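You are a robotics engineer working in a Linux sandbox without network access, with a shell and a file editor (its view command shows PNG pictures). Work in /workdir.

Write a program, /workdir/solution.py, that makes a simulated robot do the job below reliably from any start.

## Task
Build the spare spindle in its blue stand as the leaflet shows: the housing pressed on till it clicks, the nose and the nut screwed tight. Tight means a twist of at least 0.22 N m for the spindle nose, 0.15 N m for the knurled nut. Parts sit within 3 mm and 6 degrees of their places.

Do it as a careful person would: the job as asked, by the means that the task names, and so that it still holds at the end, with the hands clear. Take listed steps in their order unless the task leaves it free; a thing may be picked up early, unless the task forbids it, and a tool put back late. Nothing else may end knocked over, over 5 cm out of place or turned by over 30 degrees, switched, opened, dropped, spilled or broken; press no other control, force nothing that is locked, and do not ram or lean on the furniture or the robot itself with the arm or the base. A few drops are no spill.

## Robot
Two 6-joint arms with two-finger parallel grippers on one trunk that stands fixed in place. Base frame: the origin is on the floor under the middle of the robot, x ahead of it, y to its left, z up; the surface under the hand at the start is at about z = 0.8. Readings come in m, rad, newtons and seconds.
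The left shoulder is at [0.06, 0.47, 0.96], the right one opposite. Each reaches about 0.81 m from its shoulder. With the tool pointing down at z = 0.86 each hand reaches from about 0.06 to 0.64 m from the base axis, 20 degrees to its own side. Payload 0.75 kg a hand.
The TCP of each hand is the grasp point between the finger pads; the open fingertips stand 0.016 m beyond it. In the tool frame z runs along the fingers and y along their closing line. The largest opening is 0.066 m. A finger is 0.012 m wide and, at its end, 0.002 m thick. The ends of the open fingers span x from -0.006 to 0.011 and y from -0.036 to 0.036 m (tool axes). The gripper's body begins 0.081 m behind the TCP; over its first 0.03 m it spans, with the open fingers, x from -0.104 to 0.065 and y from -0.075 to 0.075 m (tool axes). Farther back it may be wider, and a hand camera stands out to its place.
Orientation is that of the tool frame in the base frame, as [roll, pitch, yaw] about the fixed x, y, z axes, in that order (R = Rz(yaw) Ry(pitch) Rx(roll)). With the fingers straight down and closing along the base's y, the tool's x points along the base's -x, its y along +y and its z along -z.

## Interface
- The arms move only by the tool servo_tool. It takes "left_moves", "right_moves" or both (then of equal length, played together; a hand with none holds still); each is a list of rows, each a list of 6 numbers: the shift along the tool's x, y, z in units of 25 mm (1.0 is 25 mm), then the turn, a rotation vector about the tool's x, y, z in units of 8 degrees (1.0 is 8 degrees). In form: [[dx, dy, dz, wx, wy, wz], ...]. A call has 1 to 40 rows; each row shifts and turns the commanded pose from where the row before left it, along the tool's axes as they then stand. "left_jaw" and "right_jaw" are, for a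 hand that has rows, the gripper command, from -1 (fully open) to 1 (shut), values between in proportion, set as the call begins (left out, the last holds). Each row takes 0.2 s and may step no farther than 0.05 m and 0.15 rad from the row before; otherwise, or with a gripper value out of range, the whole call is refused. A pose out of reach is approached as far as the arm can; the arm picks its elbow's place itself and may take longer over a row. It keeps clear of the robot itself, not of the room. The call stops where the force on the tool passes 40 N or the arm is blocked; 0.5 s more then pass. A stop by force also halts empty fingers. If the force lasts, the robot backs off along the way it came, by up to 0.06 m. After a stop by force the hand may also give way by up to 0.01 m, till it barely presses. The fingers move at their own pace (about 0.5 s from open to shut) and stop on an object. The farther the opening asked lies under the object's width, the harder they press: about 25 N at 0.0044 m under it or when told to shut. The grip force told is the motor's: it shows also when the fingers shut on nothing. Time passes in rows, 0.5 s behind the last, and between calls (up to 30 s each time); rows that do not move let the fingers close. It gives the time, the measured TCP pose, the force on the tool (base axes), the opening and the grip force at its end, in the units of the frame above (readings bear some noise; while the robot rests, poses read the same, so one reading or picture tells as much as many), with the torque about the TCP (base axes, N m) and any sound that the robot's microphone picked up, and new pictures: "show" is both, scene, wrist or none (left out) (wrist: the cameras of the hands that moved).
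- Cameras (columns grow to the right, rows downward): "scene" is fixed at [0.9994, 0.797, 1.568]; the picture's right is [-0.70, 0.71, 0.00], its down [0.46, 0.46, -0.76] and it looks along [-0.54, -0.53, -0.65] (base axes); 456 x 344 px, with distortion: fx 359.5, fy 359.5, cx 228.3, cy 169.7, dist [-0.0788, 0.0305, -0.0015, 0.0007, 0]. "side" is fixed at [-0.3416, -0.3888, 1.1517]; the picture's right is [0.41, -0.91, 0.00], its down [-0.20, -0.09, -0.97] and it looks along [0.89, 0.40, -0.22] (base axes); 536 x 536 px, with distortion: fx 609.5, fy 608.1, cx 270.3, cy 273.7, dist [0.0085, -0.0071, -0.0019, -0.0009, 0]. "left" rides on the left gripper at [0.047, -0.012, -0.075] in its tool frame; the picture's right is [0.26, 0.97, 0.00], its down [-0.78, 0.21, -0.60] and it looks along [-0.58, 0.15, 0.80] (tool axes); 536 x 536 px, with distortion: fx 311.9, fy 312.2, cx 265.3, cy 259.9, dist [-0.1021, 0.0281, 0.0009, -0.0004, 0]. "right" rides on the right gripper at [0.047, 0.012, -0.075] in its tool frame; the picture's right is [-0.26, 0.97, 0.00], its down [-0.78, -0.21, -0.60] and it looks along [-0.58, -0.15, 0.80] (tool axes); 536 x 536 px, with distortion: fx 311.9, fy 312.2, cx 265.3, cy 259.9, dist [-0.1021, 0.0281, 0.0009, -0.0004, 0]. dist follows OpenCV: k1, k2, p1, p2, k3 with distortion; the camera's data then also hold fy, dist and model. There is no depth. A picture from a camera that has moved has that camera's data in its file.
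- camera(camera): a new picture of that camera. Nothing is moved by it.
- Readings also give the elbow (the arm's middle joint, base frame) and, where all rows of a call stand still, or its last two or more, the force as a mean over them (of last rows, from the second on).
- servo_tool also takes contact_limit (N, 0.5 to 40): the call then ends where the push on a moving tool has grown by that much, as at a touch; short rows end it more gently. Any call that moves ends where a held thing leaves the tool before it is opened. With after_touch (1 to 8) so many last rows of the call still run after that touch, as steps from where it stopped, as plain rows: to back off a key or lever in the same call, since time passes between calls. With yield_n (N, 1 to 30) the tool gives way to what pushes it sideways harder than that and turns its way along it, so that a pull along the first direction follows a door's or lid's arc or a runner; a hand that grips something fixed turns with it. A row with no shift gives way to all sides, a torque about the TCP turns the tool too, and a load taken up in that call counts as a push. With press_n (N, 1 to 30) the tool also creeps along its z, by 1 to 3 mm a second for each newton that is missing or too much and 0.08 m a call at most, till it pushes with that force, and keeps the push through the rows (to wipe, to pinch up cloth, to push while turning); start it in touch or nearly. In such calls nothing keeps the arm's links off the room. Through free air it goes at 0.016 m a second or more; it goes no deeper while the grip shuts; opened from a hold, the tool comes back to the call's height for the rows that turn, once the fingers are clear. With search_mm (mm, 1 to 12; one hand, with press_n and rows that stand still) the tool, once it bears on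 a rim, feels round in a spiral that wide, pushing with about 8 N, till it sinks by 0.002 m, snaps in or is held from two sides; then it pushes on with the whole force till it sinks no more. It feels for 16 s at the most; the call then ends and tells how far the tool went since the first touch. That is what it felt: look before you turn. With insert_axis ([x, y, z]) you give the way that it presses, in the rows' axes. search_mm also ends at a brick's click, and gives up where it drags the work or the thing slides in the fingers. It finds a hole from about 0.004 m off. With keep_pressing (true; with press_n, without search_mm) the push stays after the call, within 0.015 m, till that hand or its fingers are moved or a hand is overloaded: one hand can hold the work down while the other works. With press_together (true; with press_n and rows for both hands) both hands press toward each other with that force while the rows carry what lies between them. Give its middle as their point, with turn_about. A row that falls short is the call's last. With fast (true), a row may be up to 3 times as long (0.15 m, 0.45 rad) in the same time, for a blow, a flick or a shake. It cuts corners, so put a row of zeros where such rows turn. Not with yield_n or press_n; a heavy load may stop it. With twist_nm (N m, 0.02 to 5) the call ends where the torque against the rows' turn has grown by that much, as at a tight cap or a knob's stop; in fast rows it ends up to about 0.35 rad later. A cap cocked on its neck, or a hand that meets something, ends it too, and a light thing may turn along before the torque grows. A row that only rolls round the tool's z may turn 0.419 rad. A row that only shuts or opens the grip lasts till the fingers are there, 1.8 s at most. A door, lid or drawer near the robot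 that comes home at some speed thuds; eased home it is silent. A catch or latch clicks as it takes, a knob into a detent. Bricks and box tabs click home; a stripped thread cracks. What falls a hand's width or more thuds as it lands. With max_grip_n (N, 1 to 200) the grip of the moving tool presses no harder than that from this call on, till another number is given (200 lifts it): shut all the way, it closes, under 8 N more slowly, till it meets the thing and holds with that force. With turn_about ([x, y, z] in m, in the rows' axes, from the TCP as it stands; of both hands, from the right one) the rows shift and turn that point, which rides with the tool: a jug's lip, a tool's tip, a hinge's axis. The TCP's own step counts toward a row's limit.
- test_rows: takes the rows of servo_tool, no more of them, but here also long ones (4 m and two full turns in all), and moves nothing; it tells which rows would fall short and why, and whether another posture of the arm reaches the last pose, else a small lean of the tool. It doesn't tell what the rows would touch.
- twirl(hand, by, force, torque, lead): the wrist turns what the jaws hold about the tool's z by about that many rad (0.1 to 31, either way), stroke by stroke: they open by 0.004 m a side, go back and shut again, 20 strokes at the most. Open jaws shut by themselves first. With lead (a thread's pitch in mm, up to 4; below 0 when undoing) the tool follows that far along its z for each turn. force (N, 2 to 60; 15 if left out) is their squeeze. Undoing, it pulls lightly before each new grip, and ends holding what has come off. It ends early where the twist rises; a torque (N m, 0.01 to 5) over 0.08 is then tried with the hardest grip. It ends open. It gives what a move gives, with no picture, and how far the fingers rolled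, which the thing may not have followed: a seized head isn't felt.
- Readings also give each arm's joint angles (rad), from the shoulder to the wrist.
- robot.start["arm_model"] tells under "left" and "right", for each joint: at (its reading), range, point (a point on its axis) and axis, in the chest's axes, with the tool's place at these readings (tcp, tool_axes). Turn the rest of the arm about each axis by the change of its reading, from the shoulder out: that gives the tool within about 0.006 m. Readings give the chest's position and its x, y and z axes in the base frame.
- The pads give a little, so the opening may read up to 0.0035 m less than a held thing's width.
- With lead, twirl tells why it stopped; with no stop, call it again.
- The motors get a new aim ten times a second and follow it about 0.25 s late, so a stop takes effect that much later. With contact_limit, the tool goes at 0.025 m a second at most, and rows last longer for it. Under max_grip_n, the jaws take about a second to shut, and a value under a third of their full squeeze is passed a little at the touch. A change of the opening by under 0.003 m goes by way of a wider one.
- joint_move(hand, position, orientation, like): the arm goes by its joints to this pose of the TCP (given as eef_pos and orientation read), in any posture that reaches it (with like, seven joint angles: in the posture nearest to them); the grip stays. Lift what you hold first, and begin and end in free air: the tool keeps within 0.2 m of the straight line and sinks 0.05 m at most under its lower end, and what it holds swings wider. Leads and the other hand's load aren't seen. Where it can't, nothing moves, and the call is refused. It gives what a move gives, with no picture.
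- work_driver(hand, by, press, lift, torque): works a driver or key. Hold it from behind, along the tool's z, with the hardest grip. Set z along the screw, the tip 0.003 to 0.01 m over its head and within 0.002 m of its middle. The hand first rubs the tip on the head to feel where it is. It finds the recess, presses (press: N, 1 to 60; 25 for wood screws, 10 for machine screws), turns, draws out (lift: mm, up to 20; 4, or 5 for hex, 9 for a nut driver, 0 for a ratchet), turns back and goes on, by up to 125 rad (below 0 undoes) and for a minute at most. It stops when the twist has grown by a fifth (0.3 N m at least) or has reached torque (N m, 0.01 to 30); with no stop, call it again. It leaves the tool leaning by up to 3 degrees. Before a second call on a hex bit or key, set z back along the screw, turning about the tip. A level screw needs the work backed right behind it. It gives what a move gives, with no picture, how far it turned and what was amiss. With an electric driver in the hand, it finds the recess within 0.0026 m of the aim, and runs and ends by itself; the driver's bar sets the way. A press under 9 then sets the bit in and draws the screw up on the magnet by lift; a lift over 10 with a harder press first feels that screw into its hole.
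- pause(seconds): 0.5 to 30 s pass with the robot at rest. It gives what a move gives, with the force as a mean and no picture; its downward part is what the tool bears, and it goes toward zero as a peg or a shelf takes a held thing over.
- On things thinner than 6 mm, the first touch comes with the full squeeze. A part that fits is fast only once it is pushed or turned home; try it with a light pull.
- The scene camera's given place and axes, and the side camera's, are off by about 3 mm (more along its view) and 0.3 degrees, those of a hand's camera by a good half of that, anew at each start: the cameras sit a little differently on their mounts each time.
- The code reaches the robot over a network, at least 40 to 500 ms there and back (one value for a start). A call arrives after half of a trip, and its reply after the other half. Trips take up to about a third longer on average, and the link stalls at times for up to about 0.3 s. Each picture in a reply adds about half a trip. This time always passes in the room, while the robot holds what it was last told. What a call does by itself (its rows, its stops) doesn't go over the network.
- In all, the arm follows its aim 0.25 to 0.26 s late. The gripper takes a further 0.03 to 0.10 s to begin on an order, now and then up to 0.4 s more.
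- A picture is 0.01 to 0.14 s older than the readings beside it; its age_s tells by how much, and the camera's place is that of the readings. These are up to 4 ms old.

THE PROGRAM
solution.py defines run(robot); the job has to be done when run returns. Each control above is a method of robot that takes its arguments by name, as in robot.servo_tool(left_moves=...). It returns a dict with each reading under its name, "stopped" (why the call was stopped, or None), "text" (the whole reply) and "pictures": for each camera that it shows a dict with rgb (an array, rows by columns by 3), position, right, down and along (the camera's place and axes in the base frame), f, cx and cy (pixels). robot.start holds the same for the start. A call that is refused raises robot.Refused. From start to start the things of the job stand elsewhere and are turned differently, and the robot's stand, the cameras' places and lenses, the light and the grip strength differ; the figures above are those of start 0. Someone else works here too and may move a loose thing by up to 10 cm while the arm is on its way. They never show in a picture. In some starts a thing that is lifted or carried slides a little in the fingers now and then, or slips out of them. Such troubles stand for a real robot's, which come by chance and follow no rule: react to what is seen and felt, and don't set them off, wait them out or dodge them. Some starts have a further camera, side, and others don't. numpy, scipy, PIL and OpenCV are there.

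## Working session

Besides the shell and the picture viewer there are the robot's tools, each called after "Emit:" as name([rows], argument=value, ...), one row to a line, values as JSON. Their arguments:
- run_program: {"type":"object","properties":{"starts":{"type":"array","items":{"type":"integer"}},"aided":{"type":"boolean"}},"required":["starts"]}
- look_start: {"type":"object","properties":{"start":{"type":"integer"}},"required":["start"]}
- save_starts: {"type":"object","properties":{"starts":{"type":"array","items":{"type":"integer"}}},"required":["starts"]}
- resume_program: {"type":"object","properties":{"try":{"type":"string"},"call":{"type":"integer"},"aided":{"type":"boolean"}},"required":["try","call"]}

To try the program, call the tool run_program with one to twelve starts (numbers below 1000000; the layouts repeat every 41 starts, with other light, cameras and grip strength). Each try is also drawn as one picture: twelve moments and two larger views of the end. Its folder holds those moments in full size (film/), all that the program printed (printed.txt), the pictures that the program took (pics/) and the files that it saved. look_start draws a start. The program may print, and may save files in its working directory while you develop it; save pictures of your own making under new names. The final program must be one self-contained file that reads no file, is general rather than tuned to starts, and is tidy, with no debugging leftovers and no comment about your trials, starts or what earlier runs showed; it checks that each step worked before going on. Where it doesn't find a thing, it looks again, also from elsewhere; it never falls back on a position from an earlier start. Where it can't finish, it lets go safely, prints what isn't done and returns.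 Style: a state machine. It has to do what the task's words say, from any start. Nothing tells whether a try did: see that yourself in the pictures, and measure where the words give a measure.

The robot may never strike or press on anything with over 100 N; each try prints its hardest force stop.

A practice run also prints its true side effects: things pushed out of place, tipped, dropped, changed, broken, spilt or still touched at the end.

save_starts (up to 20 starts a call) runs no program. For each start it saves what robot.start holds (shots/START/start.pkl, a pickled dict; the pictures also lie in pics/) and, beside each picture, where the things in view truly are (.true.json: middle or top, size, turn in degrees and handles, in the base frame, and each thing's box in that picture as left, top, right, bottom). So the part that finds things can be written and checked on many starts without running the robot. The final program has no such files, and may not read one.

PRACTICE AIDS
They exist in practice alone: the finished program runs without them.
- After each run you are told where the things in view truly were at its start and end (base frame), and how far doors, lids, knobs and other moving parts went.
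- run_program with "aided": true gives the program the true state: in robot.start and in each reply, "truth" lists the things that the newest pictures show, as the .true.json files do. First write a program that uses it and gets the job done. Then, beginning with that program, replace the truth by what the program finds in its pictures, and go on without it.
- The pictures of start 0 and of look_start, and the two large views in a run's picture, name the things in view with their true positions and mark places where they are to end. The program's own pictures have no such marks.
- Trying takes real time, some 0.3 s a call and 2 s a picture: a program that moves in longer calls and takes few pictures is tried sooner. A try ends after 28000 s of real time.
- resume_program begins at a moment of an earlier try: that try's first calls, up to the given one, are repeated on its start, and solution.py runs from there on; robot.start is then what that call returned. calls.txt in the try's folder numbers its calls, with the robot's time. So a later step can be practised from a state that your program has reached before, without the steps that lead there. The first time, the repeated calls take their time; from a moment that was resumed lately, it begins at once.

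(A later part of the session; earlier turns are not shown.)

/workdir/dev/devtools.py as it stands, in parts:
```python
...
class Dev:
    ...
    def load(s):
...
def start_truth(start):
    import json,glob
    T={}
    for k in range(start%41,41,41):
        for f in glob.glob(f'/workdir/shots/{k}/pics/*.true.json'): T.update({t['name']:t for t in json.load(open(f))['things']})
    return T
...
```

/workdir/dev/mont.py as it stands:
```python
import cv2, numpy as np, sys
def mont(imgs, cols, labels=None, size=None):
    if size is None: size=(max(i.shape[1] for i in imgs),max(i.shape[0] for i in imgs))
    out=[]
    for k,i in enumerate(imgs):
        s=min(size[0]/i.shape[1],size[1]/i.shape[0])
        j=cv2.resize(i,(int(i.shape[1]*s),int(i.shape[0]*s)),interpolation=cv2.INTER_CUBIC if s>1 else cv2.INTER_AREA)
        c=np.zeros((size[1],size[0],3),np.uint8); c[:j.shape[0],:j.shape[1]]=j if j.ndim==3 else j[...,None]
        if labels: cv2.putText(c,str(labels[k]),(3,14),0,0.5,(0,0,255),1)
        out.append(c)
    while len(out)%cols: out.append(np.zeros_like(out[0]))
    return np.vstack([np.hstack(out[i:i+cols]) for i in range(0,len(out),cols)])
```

```bash
cd /workdir; cat src/60_cell.py src/65_finding.py src/70_skills.py src/80_threads.py
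```

```text
# ---------------------------------------------------------------- the robot at the bench

class Trouble(Exception):
    """A step did not work."""


class Cell:
    """Both arms and what is known of the things around them."""

    def __init__(self, robot):
        self.robot = robot
        self.arms = [Arm(side, robot.start) for side in ("left", "right")]
        self.fixtures = fixtures()
        self.parts = {name: Part(name) for name in PROFILES}
        self.furniture = furniture()
        self.dice = np.random.default_rng(0)

    def other(self, arm):
        return self.arms[arm is self.arms[0]]

    def known_parts(self):
        return [part for part in self.parts.values() if part.pose is not None]

    # calls

    def take(self, reply):
        for arm in self.arms:
            arm.read(reply)
            if arm.held:
                arm.held.pose = arm.tool @ arm.in_hand
        return reply

    def servo(self, rows, **options):
        """Plays rows for one or both arms, with the jaws as last wished."""
        length = max(len(r) for r in rows.values())
        rows = {arm: r + [[0.0] * 6] * (length - len(r)) for arm, r in rows.items()}
        jaws = {f"{arm.side}_jaw": float(np.clip(1 - 2 * arm.jaw / FULL_OPENING, -1, 1)) for arm in rows}
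        for first in range(0, length, 40):
            moves = {f"{arm.side}_moves": r[first:first + 40] for arm, r in rows.items()}
            reply = self.take(self.robot.servo_tool(**moves, **jaws, **options))
            if reply["stopped"]:
                for arm in rows:
                    arm.aim = arm.forward(arm.q + arm.band(arm.q).mean(0))
                break
        return reply

    def follow(self, paths, pace=0.8, push=(0, 0, 0, 0, 0, 0), free=True, wait=0, **options):
        """Moves arms along paths of joints. `push` is the force and torque that the tool should bring to bear."""
        rows = {arm: [[0.0] * 6] * wait + arm.rows(path, pace, (np.reshape(push, (2, 3)) @ arm.base[:3, :3]).ravel())
                for arm, path in paths.items()}
        before = {arm: ([arm.q] + list(path))[-2] for arm, path in paths.items()}
        reply = self.servo(rows, **options, **({"fast": True} if pace > 1 else {}))
        if free and not reply["stopped"]:
            for arm in paths:
                arm.learn_band(before[arm])
        return reply

    def line(self, arm, goal, step=10 * MM):
        """Joints along the straight line from the tool's pose to the goal."""
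        start = arm.tool
        twist = twist_between(start, goal)
        count = 1 + int(max(np.linalg.norm(twist[:3]) / step, np.linalg.norm(twist[3:]) / 0.2))
        path = [arm.q]
        for share in np.arange(1, count + 1) / count:
            path.append(arm.joints_for(moved(start, twist * share) @ inverse(arm.unexplained), path[-1]))
        return path[1:]

    def slide(self, arm, goal, **options):
        return self.follow({arm: self.line(arm, goal)}, **options)

    def nudge(self, arm, point, to, turn=(0, 0, 0), free=True, **options):
        """Moves a point of the tool to a place nearby."""
        before, aim = arm.q, arm.nudged(point, to - apply(arm.tool, point), turn)
        reply = self.servo({arm: arm.rows_to(aim, 5 * MM)}, **options)
        if free:
            arm.learn_band(before)
        return reply

    def ease(self, arm, by):
        return self.servo({arm: arm.rows_to(shifted(arm.aim, by @ arm.base[:3, :3]), 5 * MM)})

    def relax(self, arm, **options):
        """Sets the command to the middle of the dead bands, where the arm neither presses nor creeps."""
        return self.servo({arm: arm.rows_to(arm.forward(arm.q + arm.band(arm.q).mean(0)))}, **options)

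    def come_down(self, arm, tool):
        """Travels to a pose by way of a point above it, so that the joints arrive turning as they do on the way down."""
        goal = arm.joints_for(tool)
        above = goal - np.array([0, 0.06, 0.03, 0, -0.09, 0])
        self.travel(arm, above, [goal])

    def set_jaw(self, arm, opening, rows=3):
        arm.jaw = opening
        return self.servo({arm: [[0.0] * 6] * rows})

    # looking

    def views(self, *arms):
        pictures = self.servo({arm: [[0.0] * 6] for arm in arms}, show="wrist")["pictures"]
        return {arm: arm.view(pictures[arm.side]) for arm in arms}

    def hiders(self, arm):
        other = self.other(arm)
        return [BOARD] + self.fixtures[3:] + self.known_parts() + hand_hulls(other.tool, other.opening)

    def measure(self, views, things=(), widths=(3, 2, 1.3, 0.9, 0.7)):
        """Fits the cameras to the fixtures, and those of the things that are in doubt to the pictures."""
        support = fit(list(views.values()), self.fixtures + list(things), [self.hiders(arm) for arm in views], widths)
        for arm, view in views.items():
            counts, shares = np.array([value for (seen, _), value in support.items() if seen is view]).T
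            view.agreement = counts @ shares / (counts.sum() + 10)
            if view.agreement > 0.33:
                arm.learn(view)
        for arm in self.arms:
            if arm.held in things:
                arm.in_hand = inverse(arm.tool) @ arm.held.pose
        return support

    def calibrate(self, views, things=()):
        for arm, view in views.items():
            unsure = np.sqrt(np.diag(view.doubt)[3:].max())
            if unsure > 0.4 * DEG:
                span = min(9 * DEG, 3 * unsure)
                turn_onto_edges(view, self.fixtures + list(things), arm.tool[:3, 3], span, span / 8)
        return self.measure(views, things, (7, 5, 4, 3, 2, 1.3, 0.9, 0.7))

    # keeping clear

    def cloud(self, arm, leaving_out=(), other_at=None):
        """Points (x, y, z, radius) of all that the arm has to keep clear of, with the other arm as it is or at a posture."""
        other = self.other(arm)
        things = [t for t in self.fixtures[3:] + self.known_parts() if t is not arm.held and t not in leaving_out]
        points = np.vstack([apply(thing.pose, thing.shape.cloud) for thing in things])
        return np.vstack([np.column_stack([points, np.zeros(len(points))]),
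                          other.cloud(other.q if other_at is None else other_at, other.opening)])

    def clearance(self, arm, q, cloud, opening=None, carrying=True):
        """How far the hand, the forearm and what is held keep from the cloud, the board and the table."""
        tool = arm.tool_at(q)
        near = cloud[np.linalg.norm(cloud[:, :3] - apply(tool, UP * -0.08), axis=1) - cloud[:, 3] < 0.2]
        gaps = [0.05]
        for hull in hand_hulls(tool, arm.opening if opening is None else opening):
            margin = 0 if hull.name == "finger" else 3 * MM
            gaps.append(height_over_bench(apply(hull.pose, hull.shape.corners)) - margin)
            if len(near):
                gaps.append((hull.shape.distance(apply(inverse(hull.pose), near[:, :3])) - near[:, 3]).min() - margin)
        if carrying and arm.held:
            shape, pose = arm.held.shape, tool @ arm.in_hand
            gaps.append(height_over_bench(apply(pose, shape.cloud)))
            if len(near):
                local = apply(inverse(pose), near[:, :3]) - shape.middle
                gap = np.maximum(np.hypot(local[:, 0], local[:, 1]) - shape.radius, abs(local[:, 2]) - shape.middle[2])
                gaps.append((gap - near[:, 3]).min())
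        high = cloud[cloud[:, 2] + cloud[:, 3] > 0.05]
        spheres = arm.spheres(q)
        forearm = spheres[:6]
        gaps += [(hull.distance(spheres[:, :3]) - spheres[:, 3]).min() for hull in self.furniture]
        gaps.append((np.linalg.norm(high[:, None, :3] - forearm[:, :3], axis=2) - high[:, 3:] - forearm[:, 3]).min())
        return min(gaps)

    def route(self, arm, goal, margin):
        """The shortest clear path of joints to the goal, through a growing net of postures; None if there is none."""
        cloud, ends = self.cloud(arm), (arm.q, goal)
        gaps = [self.clearance(arm, q, cloud) for q in ends]
        lengths = np.array([0.55, 0.55, 0.45, 0.15, 0.2, 0.08])

        def clear(q):
            allowed = [gap - MM + margin * np.linalg.norm((q - end) * lengths) / 0.1 for gap, end in zip(gaps, ends)]
            return self.clearance(arm, q, cloud) > min(margin, *allowed)

        def passable(a, b):
            count = int(np.abs(b - a) @ lengths / 0.02) + 1
            return all(clear(a + (b - a) * k / count) for k in sorted(range(1, count), key=lambda k: -(k & -k)))

        nodes, verdicts = [*ends, arm.parked], {}
        fresh = [end + by * np.array([0, -1, 0.15, 0, 0.85, 0]) for end in ends for by in (0.12, 0.3, 0.6)]
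        fresh += [arm.nearest(pose, end, 0.05) for end in ends for by in (0.04, 0.1)
                  for pose in (backed_off(arm.forward(end), by), shifted(arm.forward(end), UP * by))]
        for _ in range(3):
            nodes += [q for q in np.clip(fresh, LOWEST, HIGHEST) if clear(q)]
            while True:
                costs = cdist(nodes * lengths, nodes * lengths) + 0.05
                for pair, verdict in verdicts.items():
                    costs[pair] = costs[pair] * verdict
                before, way = dijkstra(costs, indices=0, return_predecessors=True)[1], [1]
                while way[0] > 0:
                    way.insert(0, before[way[0]])
                if way[0] < 0:
                    break
                for a, b in zip(way, way[1:]):
                    if (a, b) not in verdicts:
                        verdicts[a, b] = verdicts[b, a] = passable(nodes[a], nodes[b])
                    if not verdicts[a, b]:
                        break
                else:
                    return [nodes[k] for k in way[1:]]
            fresh = [end + self.dice.normal(0, 0.06 / lengths) - (0, 0.1, 0, 0, 0, 0) for end in ends for _ in range(8)]
        return None

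    def travel(self, arm, goal, onward=()):
        path = self.route(arm, goal, 18 * MM) or self.route(arm, goal, 11 * MM) or self.route(arm, goal, 6 * MM)
        if path is None:
            raise Trouble(f"the {arm.side} arm has no clear way")
        reply = self.follow({arm: [q for corner in path[:-1] for q in (corner, corner)] + [goal]})
        if onward and not reply["stopped"]:
            reply = self.follow({arm: onward}, pace=0.3)
        if reply["stopped"]:
            raise Trouble(f"the {arm.side} arm was stopped: {reply['stopped']}")

    def park(self, arm):
        if np.abs(arm.q - arm.parked).max() > 0.1:
            self.travel(arm, arm.parked)


def height_over_bench(points):
    outside = np.maximum(abs(points[:, 0] - 5 * MM) - 130 * MM, abs(points[:, 1]) - 280 * MM)
    return np.minimum(np.maximum(points[:, 2], outside), points[:, 2] - TABLE).min()


def leaning(point, heading, lean, pose=None):
    """The tool with its fingertips on a point of a pose's frame, leaning from that frame's axis, the camera low."""
    turn = about_z(heading) @ about_y(np.pi - lean)
    tool = frame(turn, point - turn @ PINCH)
    return tool if pose is None else pose @ tool
# ---------------------------------------------------------------- finding things

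def find_board(views):
    """The board's origin in the frame of the views: where the bench looks as blue as the mat and the stand should."""
    step = 0.01
    x, y = np.meshgrid(np.arange(0.05, 0.95, step), np.arange(-0.75, 0.75, step), indexing="ij")
    points = np.stack([x, y, np.full_like(x, MAT_LEVEL)], -1)
    x, y = np.meshgrid(np.arange(-18, 19) * step, np.arange(-33, 34) * step, indexing="ij")
    pattern = ((abs(x - 0.005) < 0.13) & (abs(y) < 0.28)) + 1.5 * (np.maximum(abs(x), abs(y)) < 0.055)
    score = 0
    for view in views:
        red, _, blue = np.moveaxis(view.colours(view.project(points)), -1, 0)
        seen = view.shows(points).astype(float)
        blueness = seen * np.clip((blue - red) / (blue + red + 40), -0.05, 0.35)
        n, p, pp, b, pb = (cv2.filter2D(image, -1, pattern ** power, borderType=cv2.BORDER_CONSTANT)
                           for image, power in ((seen, 0), (seen, 1), (seen, 2), (blueness, 0), (blueness, 1)))
        score = score + (pb - p * b / (n + 1)) / np.sqrt(pp - p * p / (n + 1) + 20)
    best = np.unravel_index(score.argmax(), score.shape)
    return points[best], score[best]
# ---------------------------------------------------------------- skills

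def note(*words):
    pass


def vantage(cell, arm, focus, slope, distance, aside=20 * DEG, heading=None):
    """Joints from which the arm's camera looks down that slope at the focus; None if there are none.

    `aside` is the line of sight's angle from the fingers: up to 24 degrees it passes ahead of them, beyond that between.
    """
    sight = unit(np.array([-np.sin(aside), 0.1 * arm.sign, np.cos(aside)]))
    heading = arm.heading(focus) if heading is None else heading
    cloud, options = cell.cloud(arm), []
    for turn, tilt, back in itertools.product(np.arange(-3, 4), (0, 1, -1, 2, 3), (0, 1, 2, 3)):
        axes = about_z(heading + turn * 15 * DEG) @ about_y(np.pi / 2 + slope - tilt * 8 * DEG + aside)
        tool = frame(axes, focus - axes @ (sight * (distance + back * 0.03) + arm.mount[:3, 3]))
        cost = 0.3 * turn ** 2 + 0.4 * tilt ** 2 + 0.7 * back ** 2 + arm.strain(arm.backward(inverse(arm.base) @ tool))
        options.append((cost, tool))
    for cost, tool in sorted(options, key=lambda option: option[0])[:60]:
        q = arm.joints_for(tool)
        if cost + arm.strain(q) < np.inf and cell.clearance(arm, q, cloud) > 15 * MM:
            return q
    return None


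def best_placing(cell, arm, part, in_hand, poses, leaving_out=()):
    """The cheapest turn about the part's axis at which the arm can hold it in each of the poses: (cost, turn)."""
    cloud, options = cell.cloud(arm, [part, *leaving_out], cell.other(arm).parked), []
    for turn in np.arange(36) * 10 * DEG:
        tools = [pose @ frame(about_z(turn)) @ inverse(in_hand) for pose in poses]
        options.append((max(arm.strain(arm.backward(inverse(arm.base) @ tool)) for tool in tools), turn, tools))
    for cost, turn, tools in sorted(options, key=lambda option: option[0])[:12]:
        joints = [arm.joints_for(tool) for tool in tools] if cost < np.inf else [None]
        if all(arm.strain(q) < np.inf and cell.clearance(arm, q, cloud, part.width + 4 * MM, False) > 0 for q in joints):
            return cost, turn
    return np.inf, None


def gripping(part, heading, lean):
    return leaning(UP * part.grip, heading, lean, part.pose)


def before_grip(tool):
    return shifted(tool, 50 * MM * UP)


def wide_opening(part):
    return min(FULL_OPENING, part.width + 14 * MM)


def best_grip(cell, arm, part, lean):
    """The cheapest heading from which the arm can take the part at that lean: (cost, heading)."""
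    cloud, options = cell.cloud(arm, [part], cell.other(arm).parked), []
    for heading in np.arange(36) * 10 * DEG:
        tool = gripping(part, heading, lean)
        options.append((max(arm.strain(arm.backward(inverse(arm.base) @ t)) for t in (tool, before_grip(tool))), heading))
    best = (np.inf, None)
    for cost, heading in sorted(options):
        if cost >= best[0]:
            break
        tool = gripping(part, heading, lean)
        joints = [arm.joints_for(t) for t in (tool, before_grip(tool))]
        if max(arm.strain(q) for q in joints) < np.inf:
            gap = min(cell.clearance(arm, q, cloud, wide_opening(part)) for q in joints)
            if gap > 0.5 * MM:
                best = min(best, (cost + max(0, 1 - gap / (3 * MM)), heading))
    return best


def examine(cell, arm, part, place, turn):
    """Fits a loose part anew in the arm's picture; returns the share of its edges that was found."""
    views = cell.views(arm)
    part.doubt = spread(place, turn) if arm.held else spread([place, place, 0.4 * MM], 0.3 * DEG)
    wide = place * 312 / np.linalg.norm(part.middle - views[arm].eye)
    support = cell.measure(views, [part], [w for w in (9, 6.5, 4.5) if w < 1.5 * wide] + [3, 2, 1.3, 0.9, 0.7])
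    note("examine", views, part, support)
    part.doubt = None
    return support[views[arm], part][1]


def pick(cell, arm, part, heading, lean):
    def tool(height):
        return shifted(gripping(part, heading, lean), -way * height)

    def step(height, turn=(0, 0, 0)):
        cell.nudge(arm, PINCH, apply(tool(height), PINCH), turn)
        note("step", height * 1e3, (apply(arm.tool, PINCH) - apply(tool(height), PINCH)) * 1e3)

    arm.jaw = wide_opening(part)
    way = arm.slant(arm.joints_for(gripping(part, heading, lean)), 0)
    clear = min(part.shape.height - part.grip, 25 * MM)
    cell.come_down(arm, tool(clear + 28 * MM))
    examine(cell, arm, part, 2 * MM, 3 * DEG)
    step(clear + 12 * MM, twist_between(arm.tool, tool(0))[3:])
    step(7 * MM)
    examine(cell, arm, part, 1 * MM, 2 * DEG)
    step(2.5 * MM)
    step(0.3 * MM)
    cell.set_jaw(arm, 0)
    note("gripped", arm, part)
    arm.held, arm.in_hand = part, inverse(arm.tool) @ part.pose
    cell.slide(arm, shifted(arm.tool, UP * 45 * MM), pace=0.3)
    examine(cell, arm, part, 1.5 * MM, 4 * DEG)
    note("lifted", arm, part)
# ---------------------------------------------------------------- threads

STROKE_STEP = 7.5 * DEG


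def stroke_span(cell, arm, part, lean, cloud):
    """The first and last heading of the longest stroke that the arm can make round the part at that lean."""
    middle, ends = arm.heading(part.place), []

    def possible(heading):
        q = arm.joints_for(leaning(part.place + UP * part.grip, heading, lean))
        return arm.strain(q) < 3.5 and cell.clearance(arm, q, cloud, part.width + 10 * MM) > 4 * MM

    if not possible(middle):
        return middle, middle
    for sense in (1, -1):
        count = 0
        while count < 16 and possible(middle + sense * (count + 1) * STROKE_STEP):
            count += 1
        ends.append(middle + sense * count * STROKE_STEP)
    return tuple(ends)


def plan_screwing(cell, part, body, height):
    """Which arm holds the body at that height and how, and the lean and the span of the other's strokes."""
    turner = min(cell.arms, key=lambda arm: np.linalg.norm(apply(arm.base, arm.shoulder)[:2]))
    holder, point = cell.other(turner), np.append(body.place[:2], height)
    cloud, holds = cell.cloud(holder, [body], turner.parked), []
    for away, lean in itertools.product(np.arange(-30, 61, 15) * DEG, np.arange(70, 101, 10) * DEG):
        tool = leaning(point, holder.heading(point) - holder.sign * away, lean)
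        joints = [holder.joints_for(pose) for pose in (tool, backed_off(tool, 25 * MM))]
        cost = max(holder.strain(q) for q in joints)
        if cost < 6 and min(cell.clearance(holder, q, cloud, FULL_OPENING) for q in joints) > 2 * MM:
            holds.append((0.5 * cost - 2 * away - 6 * lean, tool, joints[0]))
    plans = []
    for _, tool, q in sorted(holds, key=lambda hold: hold[0])[:5]:
        cloud = cell.cloud(turner, [part], q)
        for lean in np.arange(10, 56, 7.5) * DEG:
            first, last = stroke_span(cell, turner, part, lean, cloud)
            plans.append((first - last, tool, lean, first, last))
    if not plans or max(plan[0] for plan in plans) < 25 * DEG:
        raise Trouble(f"the hands have no room to turn the {part.name}")
    return holder, turner, *max(plans, key=lambda plan: plan[0])[1:]


def steady(cell, arm, tool, spindle):
    """Takes hold of the spindle, so that it cannot turn along."""
    arm.jaw = FULL_OPENING
    cell.travel(arm, arm.joints_for(backed_off(tool, 25 * MM)))
    views = cell.views(arm)
    note("steady", views, spindle[-1], cell.calibrate(views, spindle))
    cell.slide(arm, backed_off(tool, 8 * MM), pace=0.4)
    views = cell.views(arm)
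    note("steady", views, spindle[-1], cell.measure(views, spindle))
    for back in (3 * MM, 0):
        cell.nudge(arm, PINCH, apply(backed_off(tool, back), PINCH))
    note("hold", arm)
    cell.set_jaw(arm, 0)
    note("hold", arm)


def stroke(cell, arm, point, lean, first, last, wait=3, pace=1, **options):
    """Swings the leaning hand round the upright through a point, after the jaws have had time to move."""
    path = [arm.q]
    for heading in np.linspace(first, last, int(abs(last - first) / (STROKE_STEP * pace) + 0.99) + 1)[1:]:
        path.append(arm.joints_for(leaning(point, heading, lean), path[-1]))
    return cell.follow({arm: path[1:]}, pace=pace, wait=wait, **options)
```

```bash
cd /workdir; cat dev/exp_survey.py dev/devtools.py dev/exp_all.py dev/logw.py build.py dev/ed.py
```

```text
import sys; sys.path.insert(0,'/workdir/dev')
from devtools import *
def dump(v,**kw): return dict(rgb=cv2.imencode('.png',np.ascontiguousarray(v.rgb))[1],focal=v.focal,centre=v.centre,dist=v.distortion,pose=v.pose,doubt=v.doubt,mask=np.packbits(v.mask),agreement=v.agreement,**kw)
def undump(e):
    v=View(dict(rgb=cv2.imdecode(e['rgb'],1),f=e['focal'][0],fy=e['focal'][1],cx=e['centre'][0],cy=e['centre'][1],dist=e['dist']),e['pose'],e['doubt'],np.unpackbits(e['mask']).reshape(536,536)); v.agreement=e['agreement']; v.info={k:x for k,x in e.items() if k not in('rgb','mask')}; return v
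SURVEY=(((-20,90),60,0.30,0.5),((-50,240),65,0.28,0.5),((20,190),55,0.27,-0.1),((-80,70),60,0.25,-0.1))
def run(robot):
    d=Dev(robot); c=d.cell=Cell(d.robot); T=start_truth(d.start); d.S=np.r_[T['spindle build stand']['centre'][:2],0.81]; out=[]
    for a in c.arms: a.find_mount(robot.start['pictures'][a.side],robot.start)
    o,sc=find_board([a.view(robot.start['pictures'][a.side]) for a in c.arms]); d.p('board',(o-d.S)*1e3,sc)
    for a in c.arms: a.base=frame(None,-o); a.seen_at=None
    c.parts['rotor'].pose=frame(None,(0.08,0.225,0.002)); c.parts['long trimming burr'].pose=frame(None,(0.09,-0.22,0))
    c.follow({a:[a.parked] for a in c.arms})
    for a in c.arms:
        for (x,y),slope,dist,turn in SURVEY:
            f=np.array([x,y*a.sign,0])*MM; q=vantage(c,a,f,slope*DEG,dist,aside=14*DEG,heading=a.heading(f)+turn*a.sign)
            if q is None: d.p('no vantage',x,y); continue
            c.travel(a,q); v=c.views(a); sup=c.calibrate(v); v=v[a]
            d.p(a.side,x,y,round(v.agreement,2),[(t.name,n,round(w,2)) for (_,t),(n,w) in sup.items() if n],(twist_between(v.expected,v.pose)*1e3).round(0),d.robot.last['time_s']); out.append(dump(v,kind='survey',side=a.side))
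        for n,t in T.items():
            if n in c.parts and n not in('rotor','long trimming burr'):
                f=np.array(t['centre'])-d.S
                if (t['tilt']>5 or n in('brass collet','small bearing')) and (f[1]+d.S[1])*a.sign>=0:
                    for slope,turn in ((55,0),(50,0.8)):
                        q=vantage(c,a,f,slope*DEG,0.19,aside=16*DEG,heading=a.heading(f)+turn*a.sign)
                        if q is None: d.p('no vantage',n); continue
                        try: c.travel(a,q)
                        except Trouble as e: d.p(e); continue
                        v=c.views(a); c.calibrate(v); v=v[a]; d.p(n,round(v.agreement,2),(twist_between(v.expected,v.pose)*1e3).round(0)); out.append(dump(v,kind=n,side=a.side))
        c.park(a)
    pickle.dump(out,open('views.pkl','wb'))
import sys; sys.path.insert(0,'/workdir/dev')
import os
os.environ.setdefault('OMP_NUM_THREADS','1')
import spindle; from spindle import *
from logw import Log, load
from mont import mont
import pickle, time, copy
np.set_printoptions(precision=2,suppress=True,linewidth=170)
cv2.setNumThreads(1)
COL=[(0,0,255),(0,255,0),(255,0,255),(0,255,255),(255,255,0)]
def draw(v,things,hiders=(),scale=1,box=None,gamma=0.7,spacing=4):
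    im=cv2.resize(((v.rgb[...,::-1]/255.)**gamma*255).astype(np.uint8),None,fx=scale,fy=scale,interpolation=cv2.INTER_CUBIC)
    for k,t in enumerate(things):
        P=v.outline(t,hiders,spacing)[0]
        if len(P):
            for u in (v.project(apply(t.pose,P))+0.5)*scale-0.5: cv2.circle(im,(int(u[0]*16),int(u[1]*16)),11,COL[k%5],-1,cv2.LINE_AA,4)
    if box is not None:
        x0,y0,x1,y1=[int(b*scale) for b in box]; P=400*scale; im=cv2.copyMakeBorder(im,P,P,P,P,0)[y0+P:y1+P,x0+P:x1+P]
    return im
def crop(v,things,hiders,centre,half=90,scale=3,**kw):
    u=np.clip(v.project(centre),0,535); return draw(v,things,hiders,scale,(int(u[0])-half,int(u[1])-half,int(u[0])+half,int(u[1])+half),**kw)
def truth_pose(t,part,S):
    """upright guess from a truth entry"""
    return frame(None,np.array(t['centre'])-S-part.shape.middle)
def tilt(p): return np.degrees(angle_between(p[:3,2],UP))
class Dev:
    """logging, pictures and checkpoints for practice runs"""
    def __init__(s,robot):
        s.robot=Log(robot); s.f=open('notes.txt','w'); s.k=0; s.name=os.path.basename(os.getcwd()); s.start=int(s.name.split('start')[1].split('_')[0]); s.cell=None; s.n0=0
        spindle.note=s.note; os.makedirs('my',exist_ok=True); s.t0=time.time(); s.S=None; s.fits=open('fits.pkl','wb')
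    def p(s,*a): print(f'[{s.robot.n+s.n0}]',*a,file=s.f,flush=True)
    def note(s,what,*a):
        c=s.cell
        if a and isinstance(a[0],dict):
            views,part,support=a[:3]; s.k+=1; ims=[]; things=[t for v,t in support if v is list(views.values())[0]]
            for arm,v in views.items():
                ims.append(crop(v,things[::-1],c.hiders(arm),part.middle,134,2)); 
            cv2.imwrite(f'my/{s.k:03d}_{what}.jpg',np.hstack(ims))
            pickle.dump(dict(n=s.robot.n,k=s.k,what=what,part=part.name,views={a_.side:(v.pose,np.packbits(v.mask),a_.tool,a_.opening) for a_,v in views.items()},things={t.name:t.pose for t in c.known_parts()}),s.fits); s.fits.flush()
            s.p(f'#{s.k}',what,part.name,part.place*1e3,'tilt',(part.axis[:2]*57.3).round(1),' '.join(f'{t.name.split()[-1]}:{n}/{w:.2f}' for (v,t),(n,w) in support.items() if n and (isinstance(t,Part) or t.name=='stand')),*a[3:])
        elif a and isinstance(a[0],Arm):
            arm=a[0]; x=''
            if arm.held: G=arm.in_hand; x=f'grip pt {(apply(G,UP*arm.held.grip)-PINCH)*1e3} lean {np.degrees(np.arctan2(-G[0,2],-G[2,2])):.1f} side {np.degrees(G[1,2]):.1f}'
            s.p(what,arm.side,f'open {arm.opening*1e3:.1f}','pinch',apply(arm.tool,PINCH)*1e3,'F',arm.force,x,*[y for y in a[1:] if not isinstance(y,Thing)])
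        else: s.p(what,*a)
    def save(s,label,extra=None):
        c=s.cell; r=s.robot.pause(seconds=0.5); c.take(r); c.robot=None; os.makedirs('/workdir/ckpt',exist_ok=True)
        pickle.dump((c,label,extra,s.robot.n+s.n0,s.S),open(f"/workdir/ckpt/{s.start}_{r['time_s']:.1f}.pkl",'wb')); c.robot=s.robot
        s.p('CHECKPOINT',label,'call',s.robot.n+s.n0,'time',r['time_s'],'real',round(time.time()-s.t0),'cpu',round(time.process_time()))
    def load(s):
        t=s.robot.start['time_s']
        if t<0.5: return None
        import glob
        for f in sorted(glob.glob(f'/workdir/ckpt/{s.start}_*.pkl'),key=lambda f:abs(float(f.split('_')[-1][:-4])-t))[:6]:
            c,label,extra,s.n0,s.S=pickle.load(open(f,'rb'))
            if max(np.abs(Arm(a.side,s.robot.start).q-a.q).max() for a in c.arms)<0.012: break
        else: raise SystemExit('no checkpoint fits')
        print('resuming',f,t,label); c.robot=s.robot; s.cell=c; c.furniture=furniture(); c.fixtures=fixtures(); c.dice=np.random.default_rng(0)
        for a in c.arms:
            if not hasattr(a,'edges'): a.edges=np.array([a.sag-SLACK,a.sag+SLACK])
        for n,p in c.parts.items():
            q=Part(n); q.pose=p.pose; p.__dict__.update({k:v for k,v in q.__dict__.items() if k in('shape','grip','entry','seat','width')})
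        return label,extra
    def truth(s,names,cams=('scene',)):
        T={}
        for cam in cams: T.update({t['name']:t for t in s.robot.camera(camera=cam).get('truth',[])})
        for n in names:
            if n in T: s.p('TRUTH',n,(np.array(T[n]['centre'])-s.S-s.cell.parts[n].shape.middle)*1e3,'tilt',T[n]['tilt'],'yaw',T[n]['yaw'],(np.array(T[n]['foot_top_z'])-0.81)*1e3)
        return T
def start_truth(start):
    import json,glob
    T={}
    for k in range(start%41,41,41):
        for f in glob.glob(f'/workdir/shots/{k}/pics/*.true.json'): T.update({t['name']:t for t in json.load(open(f))['things']})
    return T
def aided_setup(d):
    robot=d.robot; c=d.cell=Cell(robot); T=start_truth(d.start); d.S=np.r_[T['spindle build stand']['centre'][:2],0.81]
    for a in c.arms: a.base=frame(None,-d.S)
    for n,p in c.parts.items():
        if n in T: p.pose=truth_pose(T[n],p,d.S)
        else: d.p('no truth for',n)
    pics=c.servo({a:[[0.]*6] for a in c.arms},show='wrist')
    for a in c.arms: a.find_mount(pics['pictures'][a.side],pics)
    c.follow({a:[a.parked] for a in c.arms})
    for a in c.arms:
        for focus,slope,dist,dh in (((0,0.06*a.sign,0),55,0.30,0),((0,0,0.02),40,0.2,0.4),((0,0.17*a.sign,0),50,0.25,-0.3)):
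            f=np.array(focus); c.travel(a,vantage(c,a,f,slope*DEG,dist,heading=a.heading(f)+dh*a.sign)); v=c.views(a); sup=c.calibrate(v)
            d.note('calib',v,Thing('stand',c.fixtures[3].shape,frame()),sup,(twist_between(v[a].expected,v[a].pose)*1e3).round(1))
        c.park(a)
    return c
import sys; sys.path.insert(0,'/workdir/dev')
from devtools import *
GUIDE={'small bearing':'rear cover','rotor':'small bearing','motor housing':'rotor','cooling fan':'rotor','large bearing':'rotor','spindle nose':'rotor','dust ring':'rotor','brass collet':'rotor','long trimming burr':'brass collet','knurled nut':'rotor'}
LEAN={'motor housing':45,'cooling fan':40,'large bearing':40,'spindle nose':45,'dust ring':40,'brass collet':40,'long trimming burr':45,'knurled nut':45}
def band(arm):
    lo,hi=arm.band(arm.q); return ((2*arm.lag()-lo-hi)/(hi-lo)).round(1)
def snd(r):
    t=r['text']; return [l for l in t.split('\n') if any(w in l for w in('sound','hear','click','stopped','thud','crack'))]
def look(d,arms,things,what,sd=(1.5,2)):
    c=d.cell; v=c.views(*arms)
    for t in things: t.doubt=spread(sd[0]*MM,sd[1]*DEG)
    sup=c.measure(v,things)
    for t in things: t.doubt=None
    d.note(what,v,things[0],sup,*[f'| {t.name} {t.place*1e3} {t.axis[:2]*57.3}' for t in things[1:]])
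def axis_at(c,part,z):
    g=c.parts.get(GUIDE.get(part.name))
    if g is None: return UP*z
    if g.name=='rotor': return g.place+g.axis*(z-g.place[2])/g.axis[2]
    m=g.middle; return np.r_[m[:2],z]
def fetch(d,part):
    c=d.cell; opts=[]
    for a in c.arms:
        for lean in np.arange(25,66,5)*DEG:
            cost,heading=best_grip(c,a,part,lean)
            if cost<np.inf:
                G=inverse(gripping(part,heading,lean))@part.pose
                opts.append((cost+best_placing(c,a,part,G,[frame(None,UP*z) for z in (part.seat,part.entry+30*MM)])[0]+((lean/DEG-40)/25)**2,heading,lean,a))
    cost,heading,lean,arm=min(opts,key=lambda o:o[0]); d.p(part.name,arm.side,round(cost,2),'lean',round(lean/DEG))
    for a in sorted(c.arms,key=lambda a:np.linalg.norm(a.tool[:2,3]))[::-1]:
        if a is not arm: c.park(a)
    pick(c,arm,part,heading,lean)
    if part.name in('rotor',): c.slide(arm,shifted(arm.tool,UP*0.02),pace=0.3)
    d.truth([part.name],[arm.side]); return arm
def hover(d,arm,part):
    c=d.cell; seat=frame(None,UP*part.seat); hov=frame(None,UP*(part.entry+30*MM))
    cost,turn=best_placing(c,arm,part,arm.in_hand,[seat,hov])
    tool=lambda z:frame(about_z(turn),axis_at(c,part,z))@inverse(arm.in_hand)
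    way=arm.slant(arm.joints_for(tool(part.entry)),0.35)
    c.come_down(arm,shifted(tool(part.entry),-way*26*MM))
    o=c.other(arm); c.travel(o,vantage(c,o,UP*(part.entry+0.005),25*DEG,0.18))
    th=[part]+([c.parts[GUIDE[part.name]]] if part.name in GUIDE else [])
    d.p('placing',round(cost,2),'way',way,'q',arm.q)
    look(d,[arm,o],th,'align'); d.note('hand',arm)
    goal=lambda h:axis_at(c,part,part.entry)-way*h*MM
    def rep(h): d.p('glide',h,(part.place-goal(h))*1e3,part.axis[:2]*57.3,'lag',band(arm))
    c.nudge(arm,arm.in_hand[:3,3],goal(14),cross(part.axis,UP)); rep(14)
    c.nudge(arm,arm.in_hand[:3,3],goal(7.5)); rep(7.5)
    look(d,[arm,o],th,'align2',(0.7,1)); d.note('hand',arm); rep(7.5)
    for h in (3.5,1.5,0.3):
        c.nudge(arm,arm.in_hand[:3,3],goal(h)); rep(h)
def sink(d,arm,part,stop=None,need=3):
    c=d.cell; owed=0; ref=arm.force[2]; slow=0
    for i in range(45):
        z=part.place[2]; step=2*MM if z>part.entry-4*MM or slow else np.clip((z-part.seat)/1.5,2*MM,10*MM)
        miss=axis_at(c,part,z-step)-part.place; gain=0.5*(z>part.seat+2*MM)*(not slow); q0=arm.q
        c.nudge(arm,arm.in_hand[:3,3],part.place+miss*(gain,gain,1),free=False); went=z-part.place[2]
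        if went>0.5*step: slow=0; owed=0; arm.learn_band(q0)
        else: slow+=1; owed+=step-went
        d.p('sink',(part.place-axis_at(c,part,part.place[2]))[:2]*1e3,round(part.place[2]*1e3,1),part.axis[:2]*57.3,'owed',round(owed*1e3,1),'F',arm.force,'lag',band(arm),*snd(d.robot.last))
        if (slow>=need and arm.force[2]-ref>2.5) or slow>6 or (stop and part.place[2]<stop): break
    return owed
def release(d,arm,part,owed):
    c=d.cell; o=c.other(arm); look(d,[arm,o],[part],'down'); d.note('hand',arm)
    c.ease(arm,UP*owed)
    arm.held=None; r=c.set_jaw(arm,wide_opening(part)); d.p(snd(r))
    t=arm.tool; back=-unit(t[:3,2]*(1,1,0)); c.slide(arm,shifted(t,back*50*MM+UP*45*MM),pace=0.4)
    look(d,[arm,o],[part]+[c.parts['rotor']]*int(part.name!='rotor' and c.parts['rotor'].place[1]<0.1),'left',(1.5,3))
    d.truth([part.name]+['rotor']*(part.name!='rotor'),[arm.side])
def go(robot,last):
    d=Dev(robot); st=d.load()
    c=d.cell if st else aided_setup(d)
    if not st: d.save('setup')
    names=list(PROFILES); first=names.index(st[0])+1 if st and st[0] in names else 0
    if st and st[0]=='screwing':
        a=c.arms[1]; c.set_jaw(a,0.066); t=a.tool; back=-unit(t[:3,2]*(1,1,0)); c.slide(a,shifted(t,back*60*MM+UP*45*MM),pace=0.4)
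        c.parts['spindle nose'].pose=frame(None,UP*0.109); first=names.index('dust ring')
    holding=st and st[0].startswith('holding')
    if holding: first=names.index(st[0][8:])
    for n in names[first:names.index(last)+1]:
        part=c.parts[n]; 
        if holding: arm=[a for a in c.arms if a.held][0]; holding=False
        else: arm=fetch(d,part); d.save('holding '+n,arm.side)
        hover(d,arm,part); owed=sink(d,arm,part)
        if n in('spindle nose','knurled nut'): d.save('on '+n,owed); look(d,[arm,c.other(arm)],[part],'on'); d.truth([n],[arm.side]); break
        release(d,arm,part,owed); d.save(n)
    return d
"""Development wrapper: logs every call and reply."""
import pickle, cv2, numpy as np, time, os
class Log:
    def __init__(s, robot, path='log.pkl'):
        s._r=robot; s.Refused=robot.Refused; s.start=robot.start; s.n=0; s._f=open(path,'wb'); s.tag=''
        s._put('start',{},robot.start,0)
    def _put(s,name,kw,r,dt):
        q=dict(r)
        if 'pictures' in q and q['pictures']:
            q['pictures']={c:{**p,'rgb':cv2.imencode('.png',np.ascontiguousarray(p['rgb']))[1]} for c,p in q['pictures'].items()}
        pickle.dump(dict(n=s.n,name=name,kw=kw,r=q,dt=dt,tag=s.tag),s._f); s._f.flush()
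    def __getattr__(s,name):
        f=getattr(s._r,name)
        def g(**kw):
            t=time.time(); s.n+=1
            try: r=f(**kw)
            except s.Refused as e:
                s._put(name,kw,{'refused':str(e)},time.time()-t); raise
            s._put(name,kw,r,time.time()-t); s.last=r; return r
        return g
def load(path,decode=True):
    out=[]
    with open(path,'rb') as f:
        while True:
            try: e=pickle.load(f)
            except EOFError: break
            if decode:
                for p in (e['r'].get('pictures') or {}).values(): p['rgb']=cv2.imdecode(p['rgb'],1)
            if out and e['name']=='camera': e['r']={**{k:x for k,x in out[-1]['r'].items() if k!='pictures'},**e['r']}
            out.append(e)
    return out
import glob,sys
src='\n\n'.join(open(f).read() for f in sorted(glob.glob('/workdir/src/[0-9]*.py')))
open('/workdir/dev/spindle.py','w').write(src)
if len(sys.argv)>1: open('/workdir/solution.py','w').write(src)
print(len(src.splitlines()),'lines')
def sub(f,a,b,n=1):
    f=f if '/' in f else [g for g in __import__('glob').glob('/workdir/src/'+f+'*')][0]
    s=open(f).read(); assert a in s,(f,a); assert n!=1 or s.count(a)==1,('many',f,a); open(f,'w').write(s.replace(a,b))
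```

```bash
cd /workdir; ls runs/039_start58 runs/039_start58/film; cat runs/039_start58/notes.txt | cut -c1-260 | head -20; head -12 runs/039_start58/calls.txt | cut -c1-200; cat > dev/t35.py <<'E'
import sys; sys.path.insert(0,'/workdir/dev')
from devtools import *
L=load('/workdir/runs/039_start58/log.pkl',False)
for e in L[:4]:
    r=e['r']; print(e['n'],e['name'],{k:(len(v) if isinstance(v,list) else v) for k,v in e['kw'].items()},r.get('stopped'),r['time_s'])
    for s in('left','right'): print('  ',s,r[s+'_eef_pos'],r[s+'_joint angles'],r[s+'_force'])
E
python dev/t35.py
```

```text
runs/039_start58:
calls.txt
film
film.png
fits.pkl
log.pkl
my
notes.txt
pics
printed.txt
solution.py
views.pkl

runs/039_start58/film:
00_0s.png
01_7s.png
02_19s.png
03_28s.png
04_37s.png
05_53s.png
06_62s.png
07_72s.png
08_78s.png
09_84s.png
10_101s.png
11_101s.png
[0] board [ -5. -20.   0.] 1.0989262779743707
[3] left -20 90 0.52 [('board', 195, np.float64(0.48)), ('mat', 210, np.float64(0.43)), ('label', 73, np.float64(0.81)), ('stand', 225, np.float64(0.6)), ('rotor block', 11, np.float64(0.09))] [ -6.  -6. -12.  17. -32. -17.] 7.5
[5] left -50 240 0.56 [('board', 133, np.float64(0.63)), ('mat', 135, np.float64(0.61)), ('stand', 44, np.float64(0.72)), ('rotor block', 60, np.float64(0.27))] [-3. -0.  2.  1.  5. -7.] 12.9
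[7] left 20 190 0.58 [('board', 107, np.float64(0.72)), ('mat', 106, np.float64(0.57)), ('stand', 141, np.float64(0.57)), ('rotor block', 73, np.float64(0.5))] [ 3. -6.  4. 13. 19. -7.] 16.2
[9] left -80 70 0.61 [('board', 223, np.float64(0.66)), ('mat', 225, np.float64(0.57)), ('label', 80, np.float64(0.84)), ('stand', 282, np.float64(0.66)), ('rotor block', 31, np.float64(0.11)), ('burr block', 55, np.float64(0.35))] [ 4. -2.  1.  6. 10. -7.] 19
[11] small bearing 0.65 [ 0. -4.  4. 13.  6. -1.]
[13] small bearing 0.52 [ 1. -3.  0.  3. -1. -3.]
[17] right -20 90 0.69 [('board', 214, np.float64(0.68)), ('mat', 224, np.float64(0.62)), ('label', 90, np.float64(0.73)), ('stand', 204, np.float64(0.77)), ('burr block', 39, np.float64(0.74))] [ -9. -13.   1.  54.  -3. -91.] 49.4
[19] right -50 240 0.68 [('board', 144, np.float64(0.52)), ('mat', 144, np.float64(0.76)), ('stand', 64, np.float64(0.75)), ('burr block', 86, np.float64(0.83))] [ 2. -0.  1.  1. -1. -1.] 54.3
[21] right 20 190 0.68 [('board', 159, np.float64(0.58)), ('mat', 161, np.float64(0.69)), ('label', 32, np.float64(0.56)), ('stand', 52, np.float64(0.84)), ('burr block', 105, np.float64(0.83))] [ 1. -1. -0.  4.  0.  0.] 58.4
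[23] right -80 70 0.67 [('board', 198, np.float64(0.63)), ('mat', 199, np.float64(0.64)), ('label', 67, np.float64(0.47)), ('stand', 277, np.float64(0.76)), ('rotor block', 40, np.float64(0.69)), ('burr block', 42, np.float64(0.81))] [-0. -0. -0. -0. -0. -1.] 
[25] dust ring 0.67 [ 1. -1. -1. -1. -2.  3.]
[27] dust ring 0.57 [-1. -0. -0. -4.  2.  0.]
[29] brass collet 0.74 [-0.  1.  0.  0.  2. -3.]
[31] brass collet 0.7 [ 0. -1.  0.  1.  1.  1.]
[33] motor housing 0.64 [ 1.  1. -1. -1. -0. -1.]
[35] motor housing 0.64 [ 2.  1. -0. -0.  1. -2.]
1 3.1 s servo_tool
2 6.6 s servo_tool
3 7.5 s servo_tool
4 12.0 s servo_tool
5 12.9 s servo_tool
6 15.3 s servo_tool
7 16.2 s servo_tool
8 18.9 s servo_tool
9 19.7 s servo_tool
10 22.5 s servo_tool
11 23.4 s servo_tool
12 27.6 s servo_tool
0 start {} None 0.0
   left [0.3205, 0.151, 1.034] [0.887, 0.187, 0.0, 1.417, 0.0, 1.548, 0.883] [0.3, 0.7, -0.5]
   right [0.3344, -0.7064, 1.0313] [-0.709, 0.014, 0.0, 1.651, -0.003, 1.478, -0.716] [0.0, -0.5, 0.9]
1 servo_tool {'left_moves': 28, 'right_moves': 28, 'left_jaw': -1.0, 'right_jaw': -1.0} stopped in row 10 (right hand): the force on the tool passed its limit at 40 N (the readings are from after the stop); the commanded pose is now the measured one 3.1
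   left [0.2593, 0.1765, 1.0674] [0.976, -0.131, 0.0, 1.705, 0.0, 1.391, 0.593] [-1.7, 2.1, -2.1]
   right [0.3598, -0.6188, 1.0461] [-0.436, -0.159, 0.0, 1.801, -0.044, 1.379, -0.503] [-2.7, 0.6, -1.7]
2 servo_tool {'left_moves': 13, 'left_jaw': -1.0} None 6.6
   left [0.4411, 0.1065, 1.0001] [0.827, 0.461, 0.0, 1.141, -0.176, 1.344, 0.693] [-4.3, 3.7, -1.5]
   right [0.3604, -0.6179, 1.0462] [-0.436, -0.159, 0.0, 1.799, -0.038, 1.379, -0.51] [-1.3, 0.7, -1.4]
3 servo_tool {'left_moves': 1, 'left_jaw': -1.0, 'show': 'wrist'} None 7.5
   left [0.4422, 0.1059, 0.9993] [0.826, 0.466, 0.0, 1.136, -0.178, 1.344, 0.693] [-4.6, 4.9, -1.5]
   right [0.3605, -0.6179, 1.0463] [-0.435, -0.159, 0.0, 1.799, -0.038, 1.379, -0.51] [-2.2, 1.2, -1.0]
```

View /workdir/runs/039_start58/film.png

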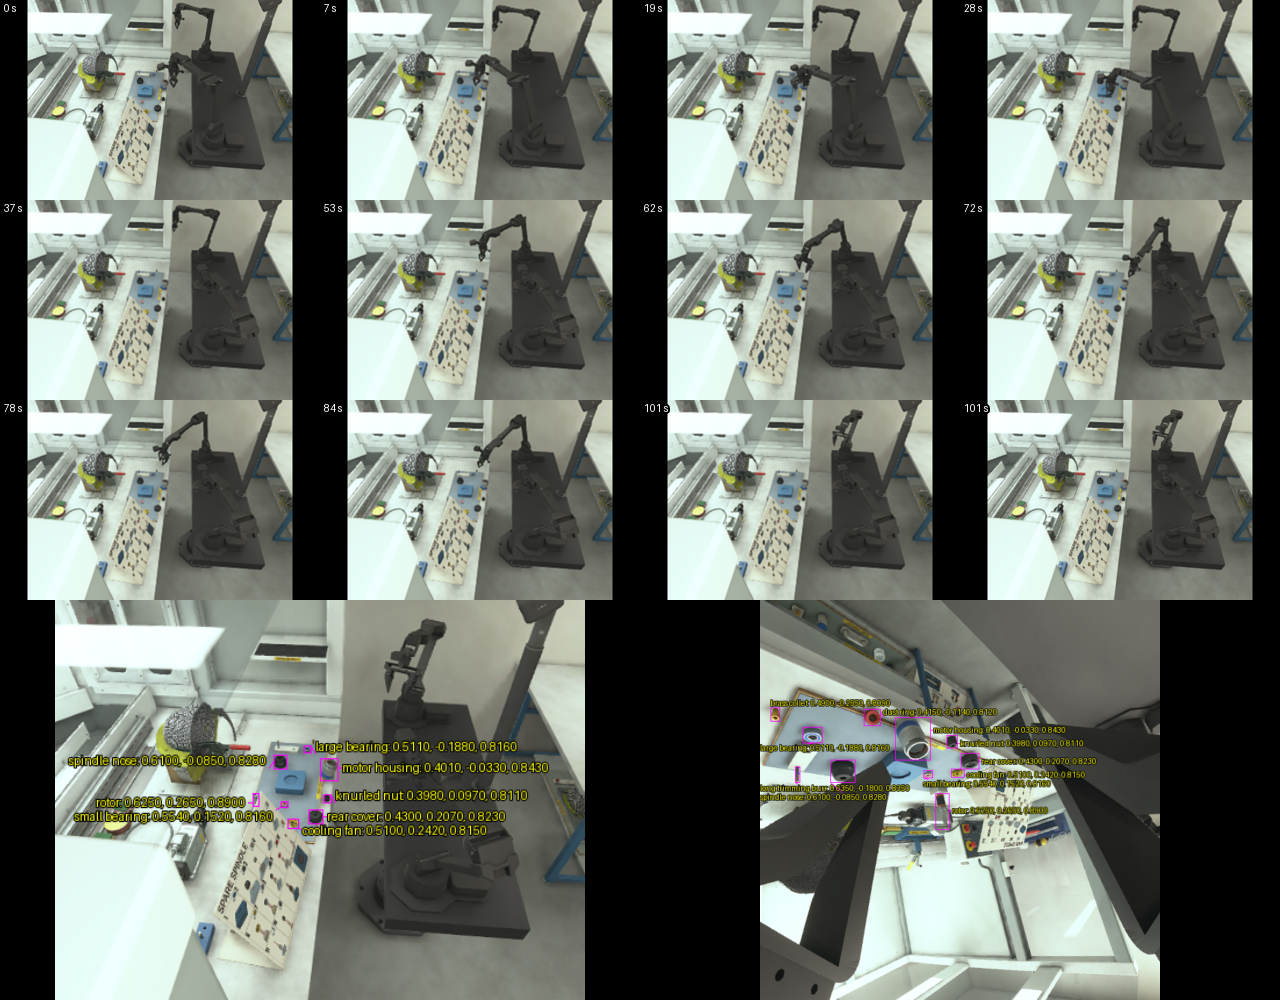

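```bash
cd /workdir; cat > dev/t36.py <<'E'
import sys; sys.path.insert(0,'/workdir/dev')
from devtools import *
for k in range(41):
    st=pickle.load(open(f'/workdir/shots/{k}/start.pkl','rb')); T=start_truth(k); S=np.r_[T['spindle build stand']['centre'][:2],0.81]
    print(k,(S[:2]*1e3).round(0),'L',((np.array(st['left_eef_pos'])-S)*1e3).round(0),'R',((np.array(st['right_eef_pos'])-S)*1e3).round(0),list(st['pictures']))
E
python dev/t36.py | sed "s/'scene', //; s/'left'/l/; s/'right'/r/"
```

```text
0 [395. -10.] L [-117.   94.  247.] R [ -94. -176.  291.] [r, l, 'side']
1 [395. -10.] L [-77. 167. 223.] R [-136. -120.  301.] [r, l, 'side']
2 [395. -10.] L [-68. 145. 223.] R [ -87. -166.  312.] [r, l, 'side']
3 [545.  40.] L [-239.  138.  298.] R [-205. -137.  222.] [r, l, 'side']
4 [ 395. -110.] L [-42. 138. 221.] R [ -21. -224.  275.] [r, l, 'side']
5 [395. -10.] L [-121.  106.  278.] R [ -77. -145.  244.] [r, l, 'side']
6 [395. -10.] L [-61. 129. 223.] R [ -84. -161.  261.] [r, l, 'side']
7 [395. -10.] L [-75. 163. 253.] R [ -25. -186.  224.] [r, l, 'side']
8 [395. -10.] L [-114.   83.  278.] R [ -30. -194.  224.] [r, l, 'side']
9 [445. -60.] L [-168.  147.  290.] R [ -94. -167.  266.] [r, l, 'side']
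10 [395. -10.] L [-80. 174. 285.] R [-131. -110.  275.] [r, l, 'side']
11 [395. -60.] L [-47. 127. 222.] R [ -65. -198.  283.] [r, l, 'side']
12 [395. -10.] L [-110.   65.  256.] R [ -57. -236.  244.] [r, l, 'side']
13 [ 445. -160.] L [-93. 199. 221.] R [ -56. -198.  246.] [r, l, 'side']
14 [395. -10.] L [-124.  115.  276.] R [-58. -98. 223.] [r, l, 'side']
15 [395. -10.] L [-69. 148. 223.] R [ -64. -115.  223.] [r, l, 'side']
16 [395. -10.] L [-74. 161. 223.] R [-58. -97. 222.] [r, l, 'side']
17 [545.  40.] L [-281.   80.  283.] R [-227. -196.  223.] [r, l, 'side']
18 [445. -60.] L [-170.  153.  255.] R [-154. -143.  308.] [r, l, 'side']
19 [395. -10.] L [-70. 151. 223.] R [ -75. -141.  224.] [r, l, 'side']
20 [495.  90.] L [-173.   58.  223.] R [-161. -206.  244.] [r, l, 'side']
21 [ 495. -110.] L [-151.  194.  223.] R [-190.  -70.  312.] [r, l, 'side']
22 [395. -10.] L [-77. 167. 223.] R [ -75. -141.  224.] [r, l, 'side']
23 [395. -60.] L [-105.   59.  222.] R [ -25. -241.  273.] [r, l, 'side']
24 [495.  40.] L [-181.  125.  302.] R [-224. -145.  273.] [r, l, 'side']
25 [495.  40.] L [-158.  208.  299.] R [-151. -123.  223.] [r, l, 'side']
26 [395. -10.] L [-89. 189. 312.] R [-54. -85. 222.] [r, l, 'side']
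27 [ 395. -110.] L [-105.  113.  221.] R [ -60. -141.  303.] [r, l, 'side']
28 [395. -10.] L [-70. 151. 223.] R [ -79. -149.  223.] [r, l, 'side']
29 [395. -10.] L [-128.  124.  270.] R [ -66. -119.  223.] [r, l, 'side']
30 [395. -10.] L [-55. 110. 223.] R [ -45. -219.  266.] [r, l, 'side']
31 [495. -60.] L [-159.  171.  222.] R [-198. -132.  294.] [r, l, 'side']
32 [395. -60.] L [-45. 115. 222.] R [-101. -138.  296.] [r, l, 'side']
33 [495.  90.] L [-138.  128.  224.] R [-145. -778.  258.] [r, l, 'side']
34 [395. -10.] L [-126.  119.  265.] R [ -78. -147.  224.] [r, l, 'side']
35 [395. -10.] L [-77. 166. 253.] R [ -66. -120.  223.] [r, l, 'side']
36 [395. -10.] L [-113.   81.  270.] R [ -94. -176.  280.] [r, l, 'side']
37 [495.  40.] L [-161.   79.  222.] R [-171. -183.  252.] [r, l, 'side']
38 [ 395. -110.] L [-45. 163. 222.] R [ -83. -169.  338.] [r, l, 'side']
39 [395. -60.] L [-117.  142.  254.] R [ -80. -103.  287.] [r, l, 'side']
40 [395. -10.] L [-64. 135. 223.] R [-135. -117.  285.] [r, l, 'side']
```

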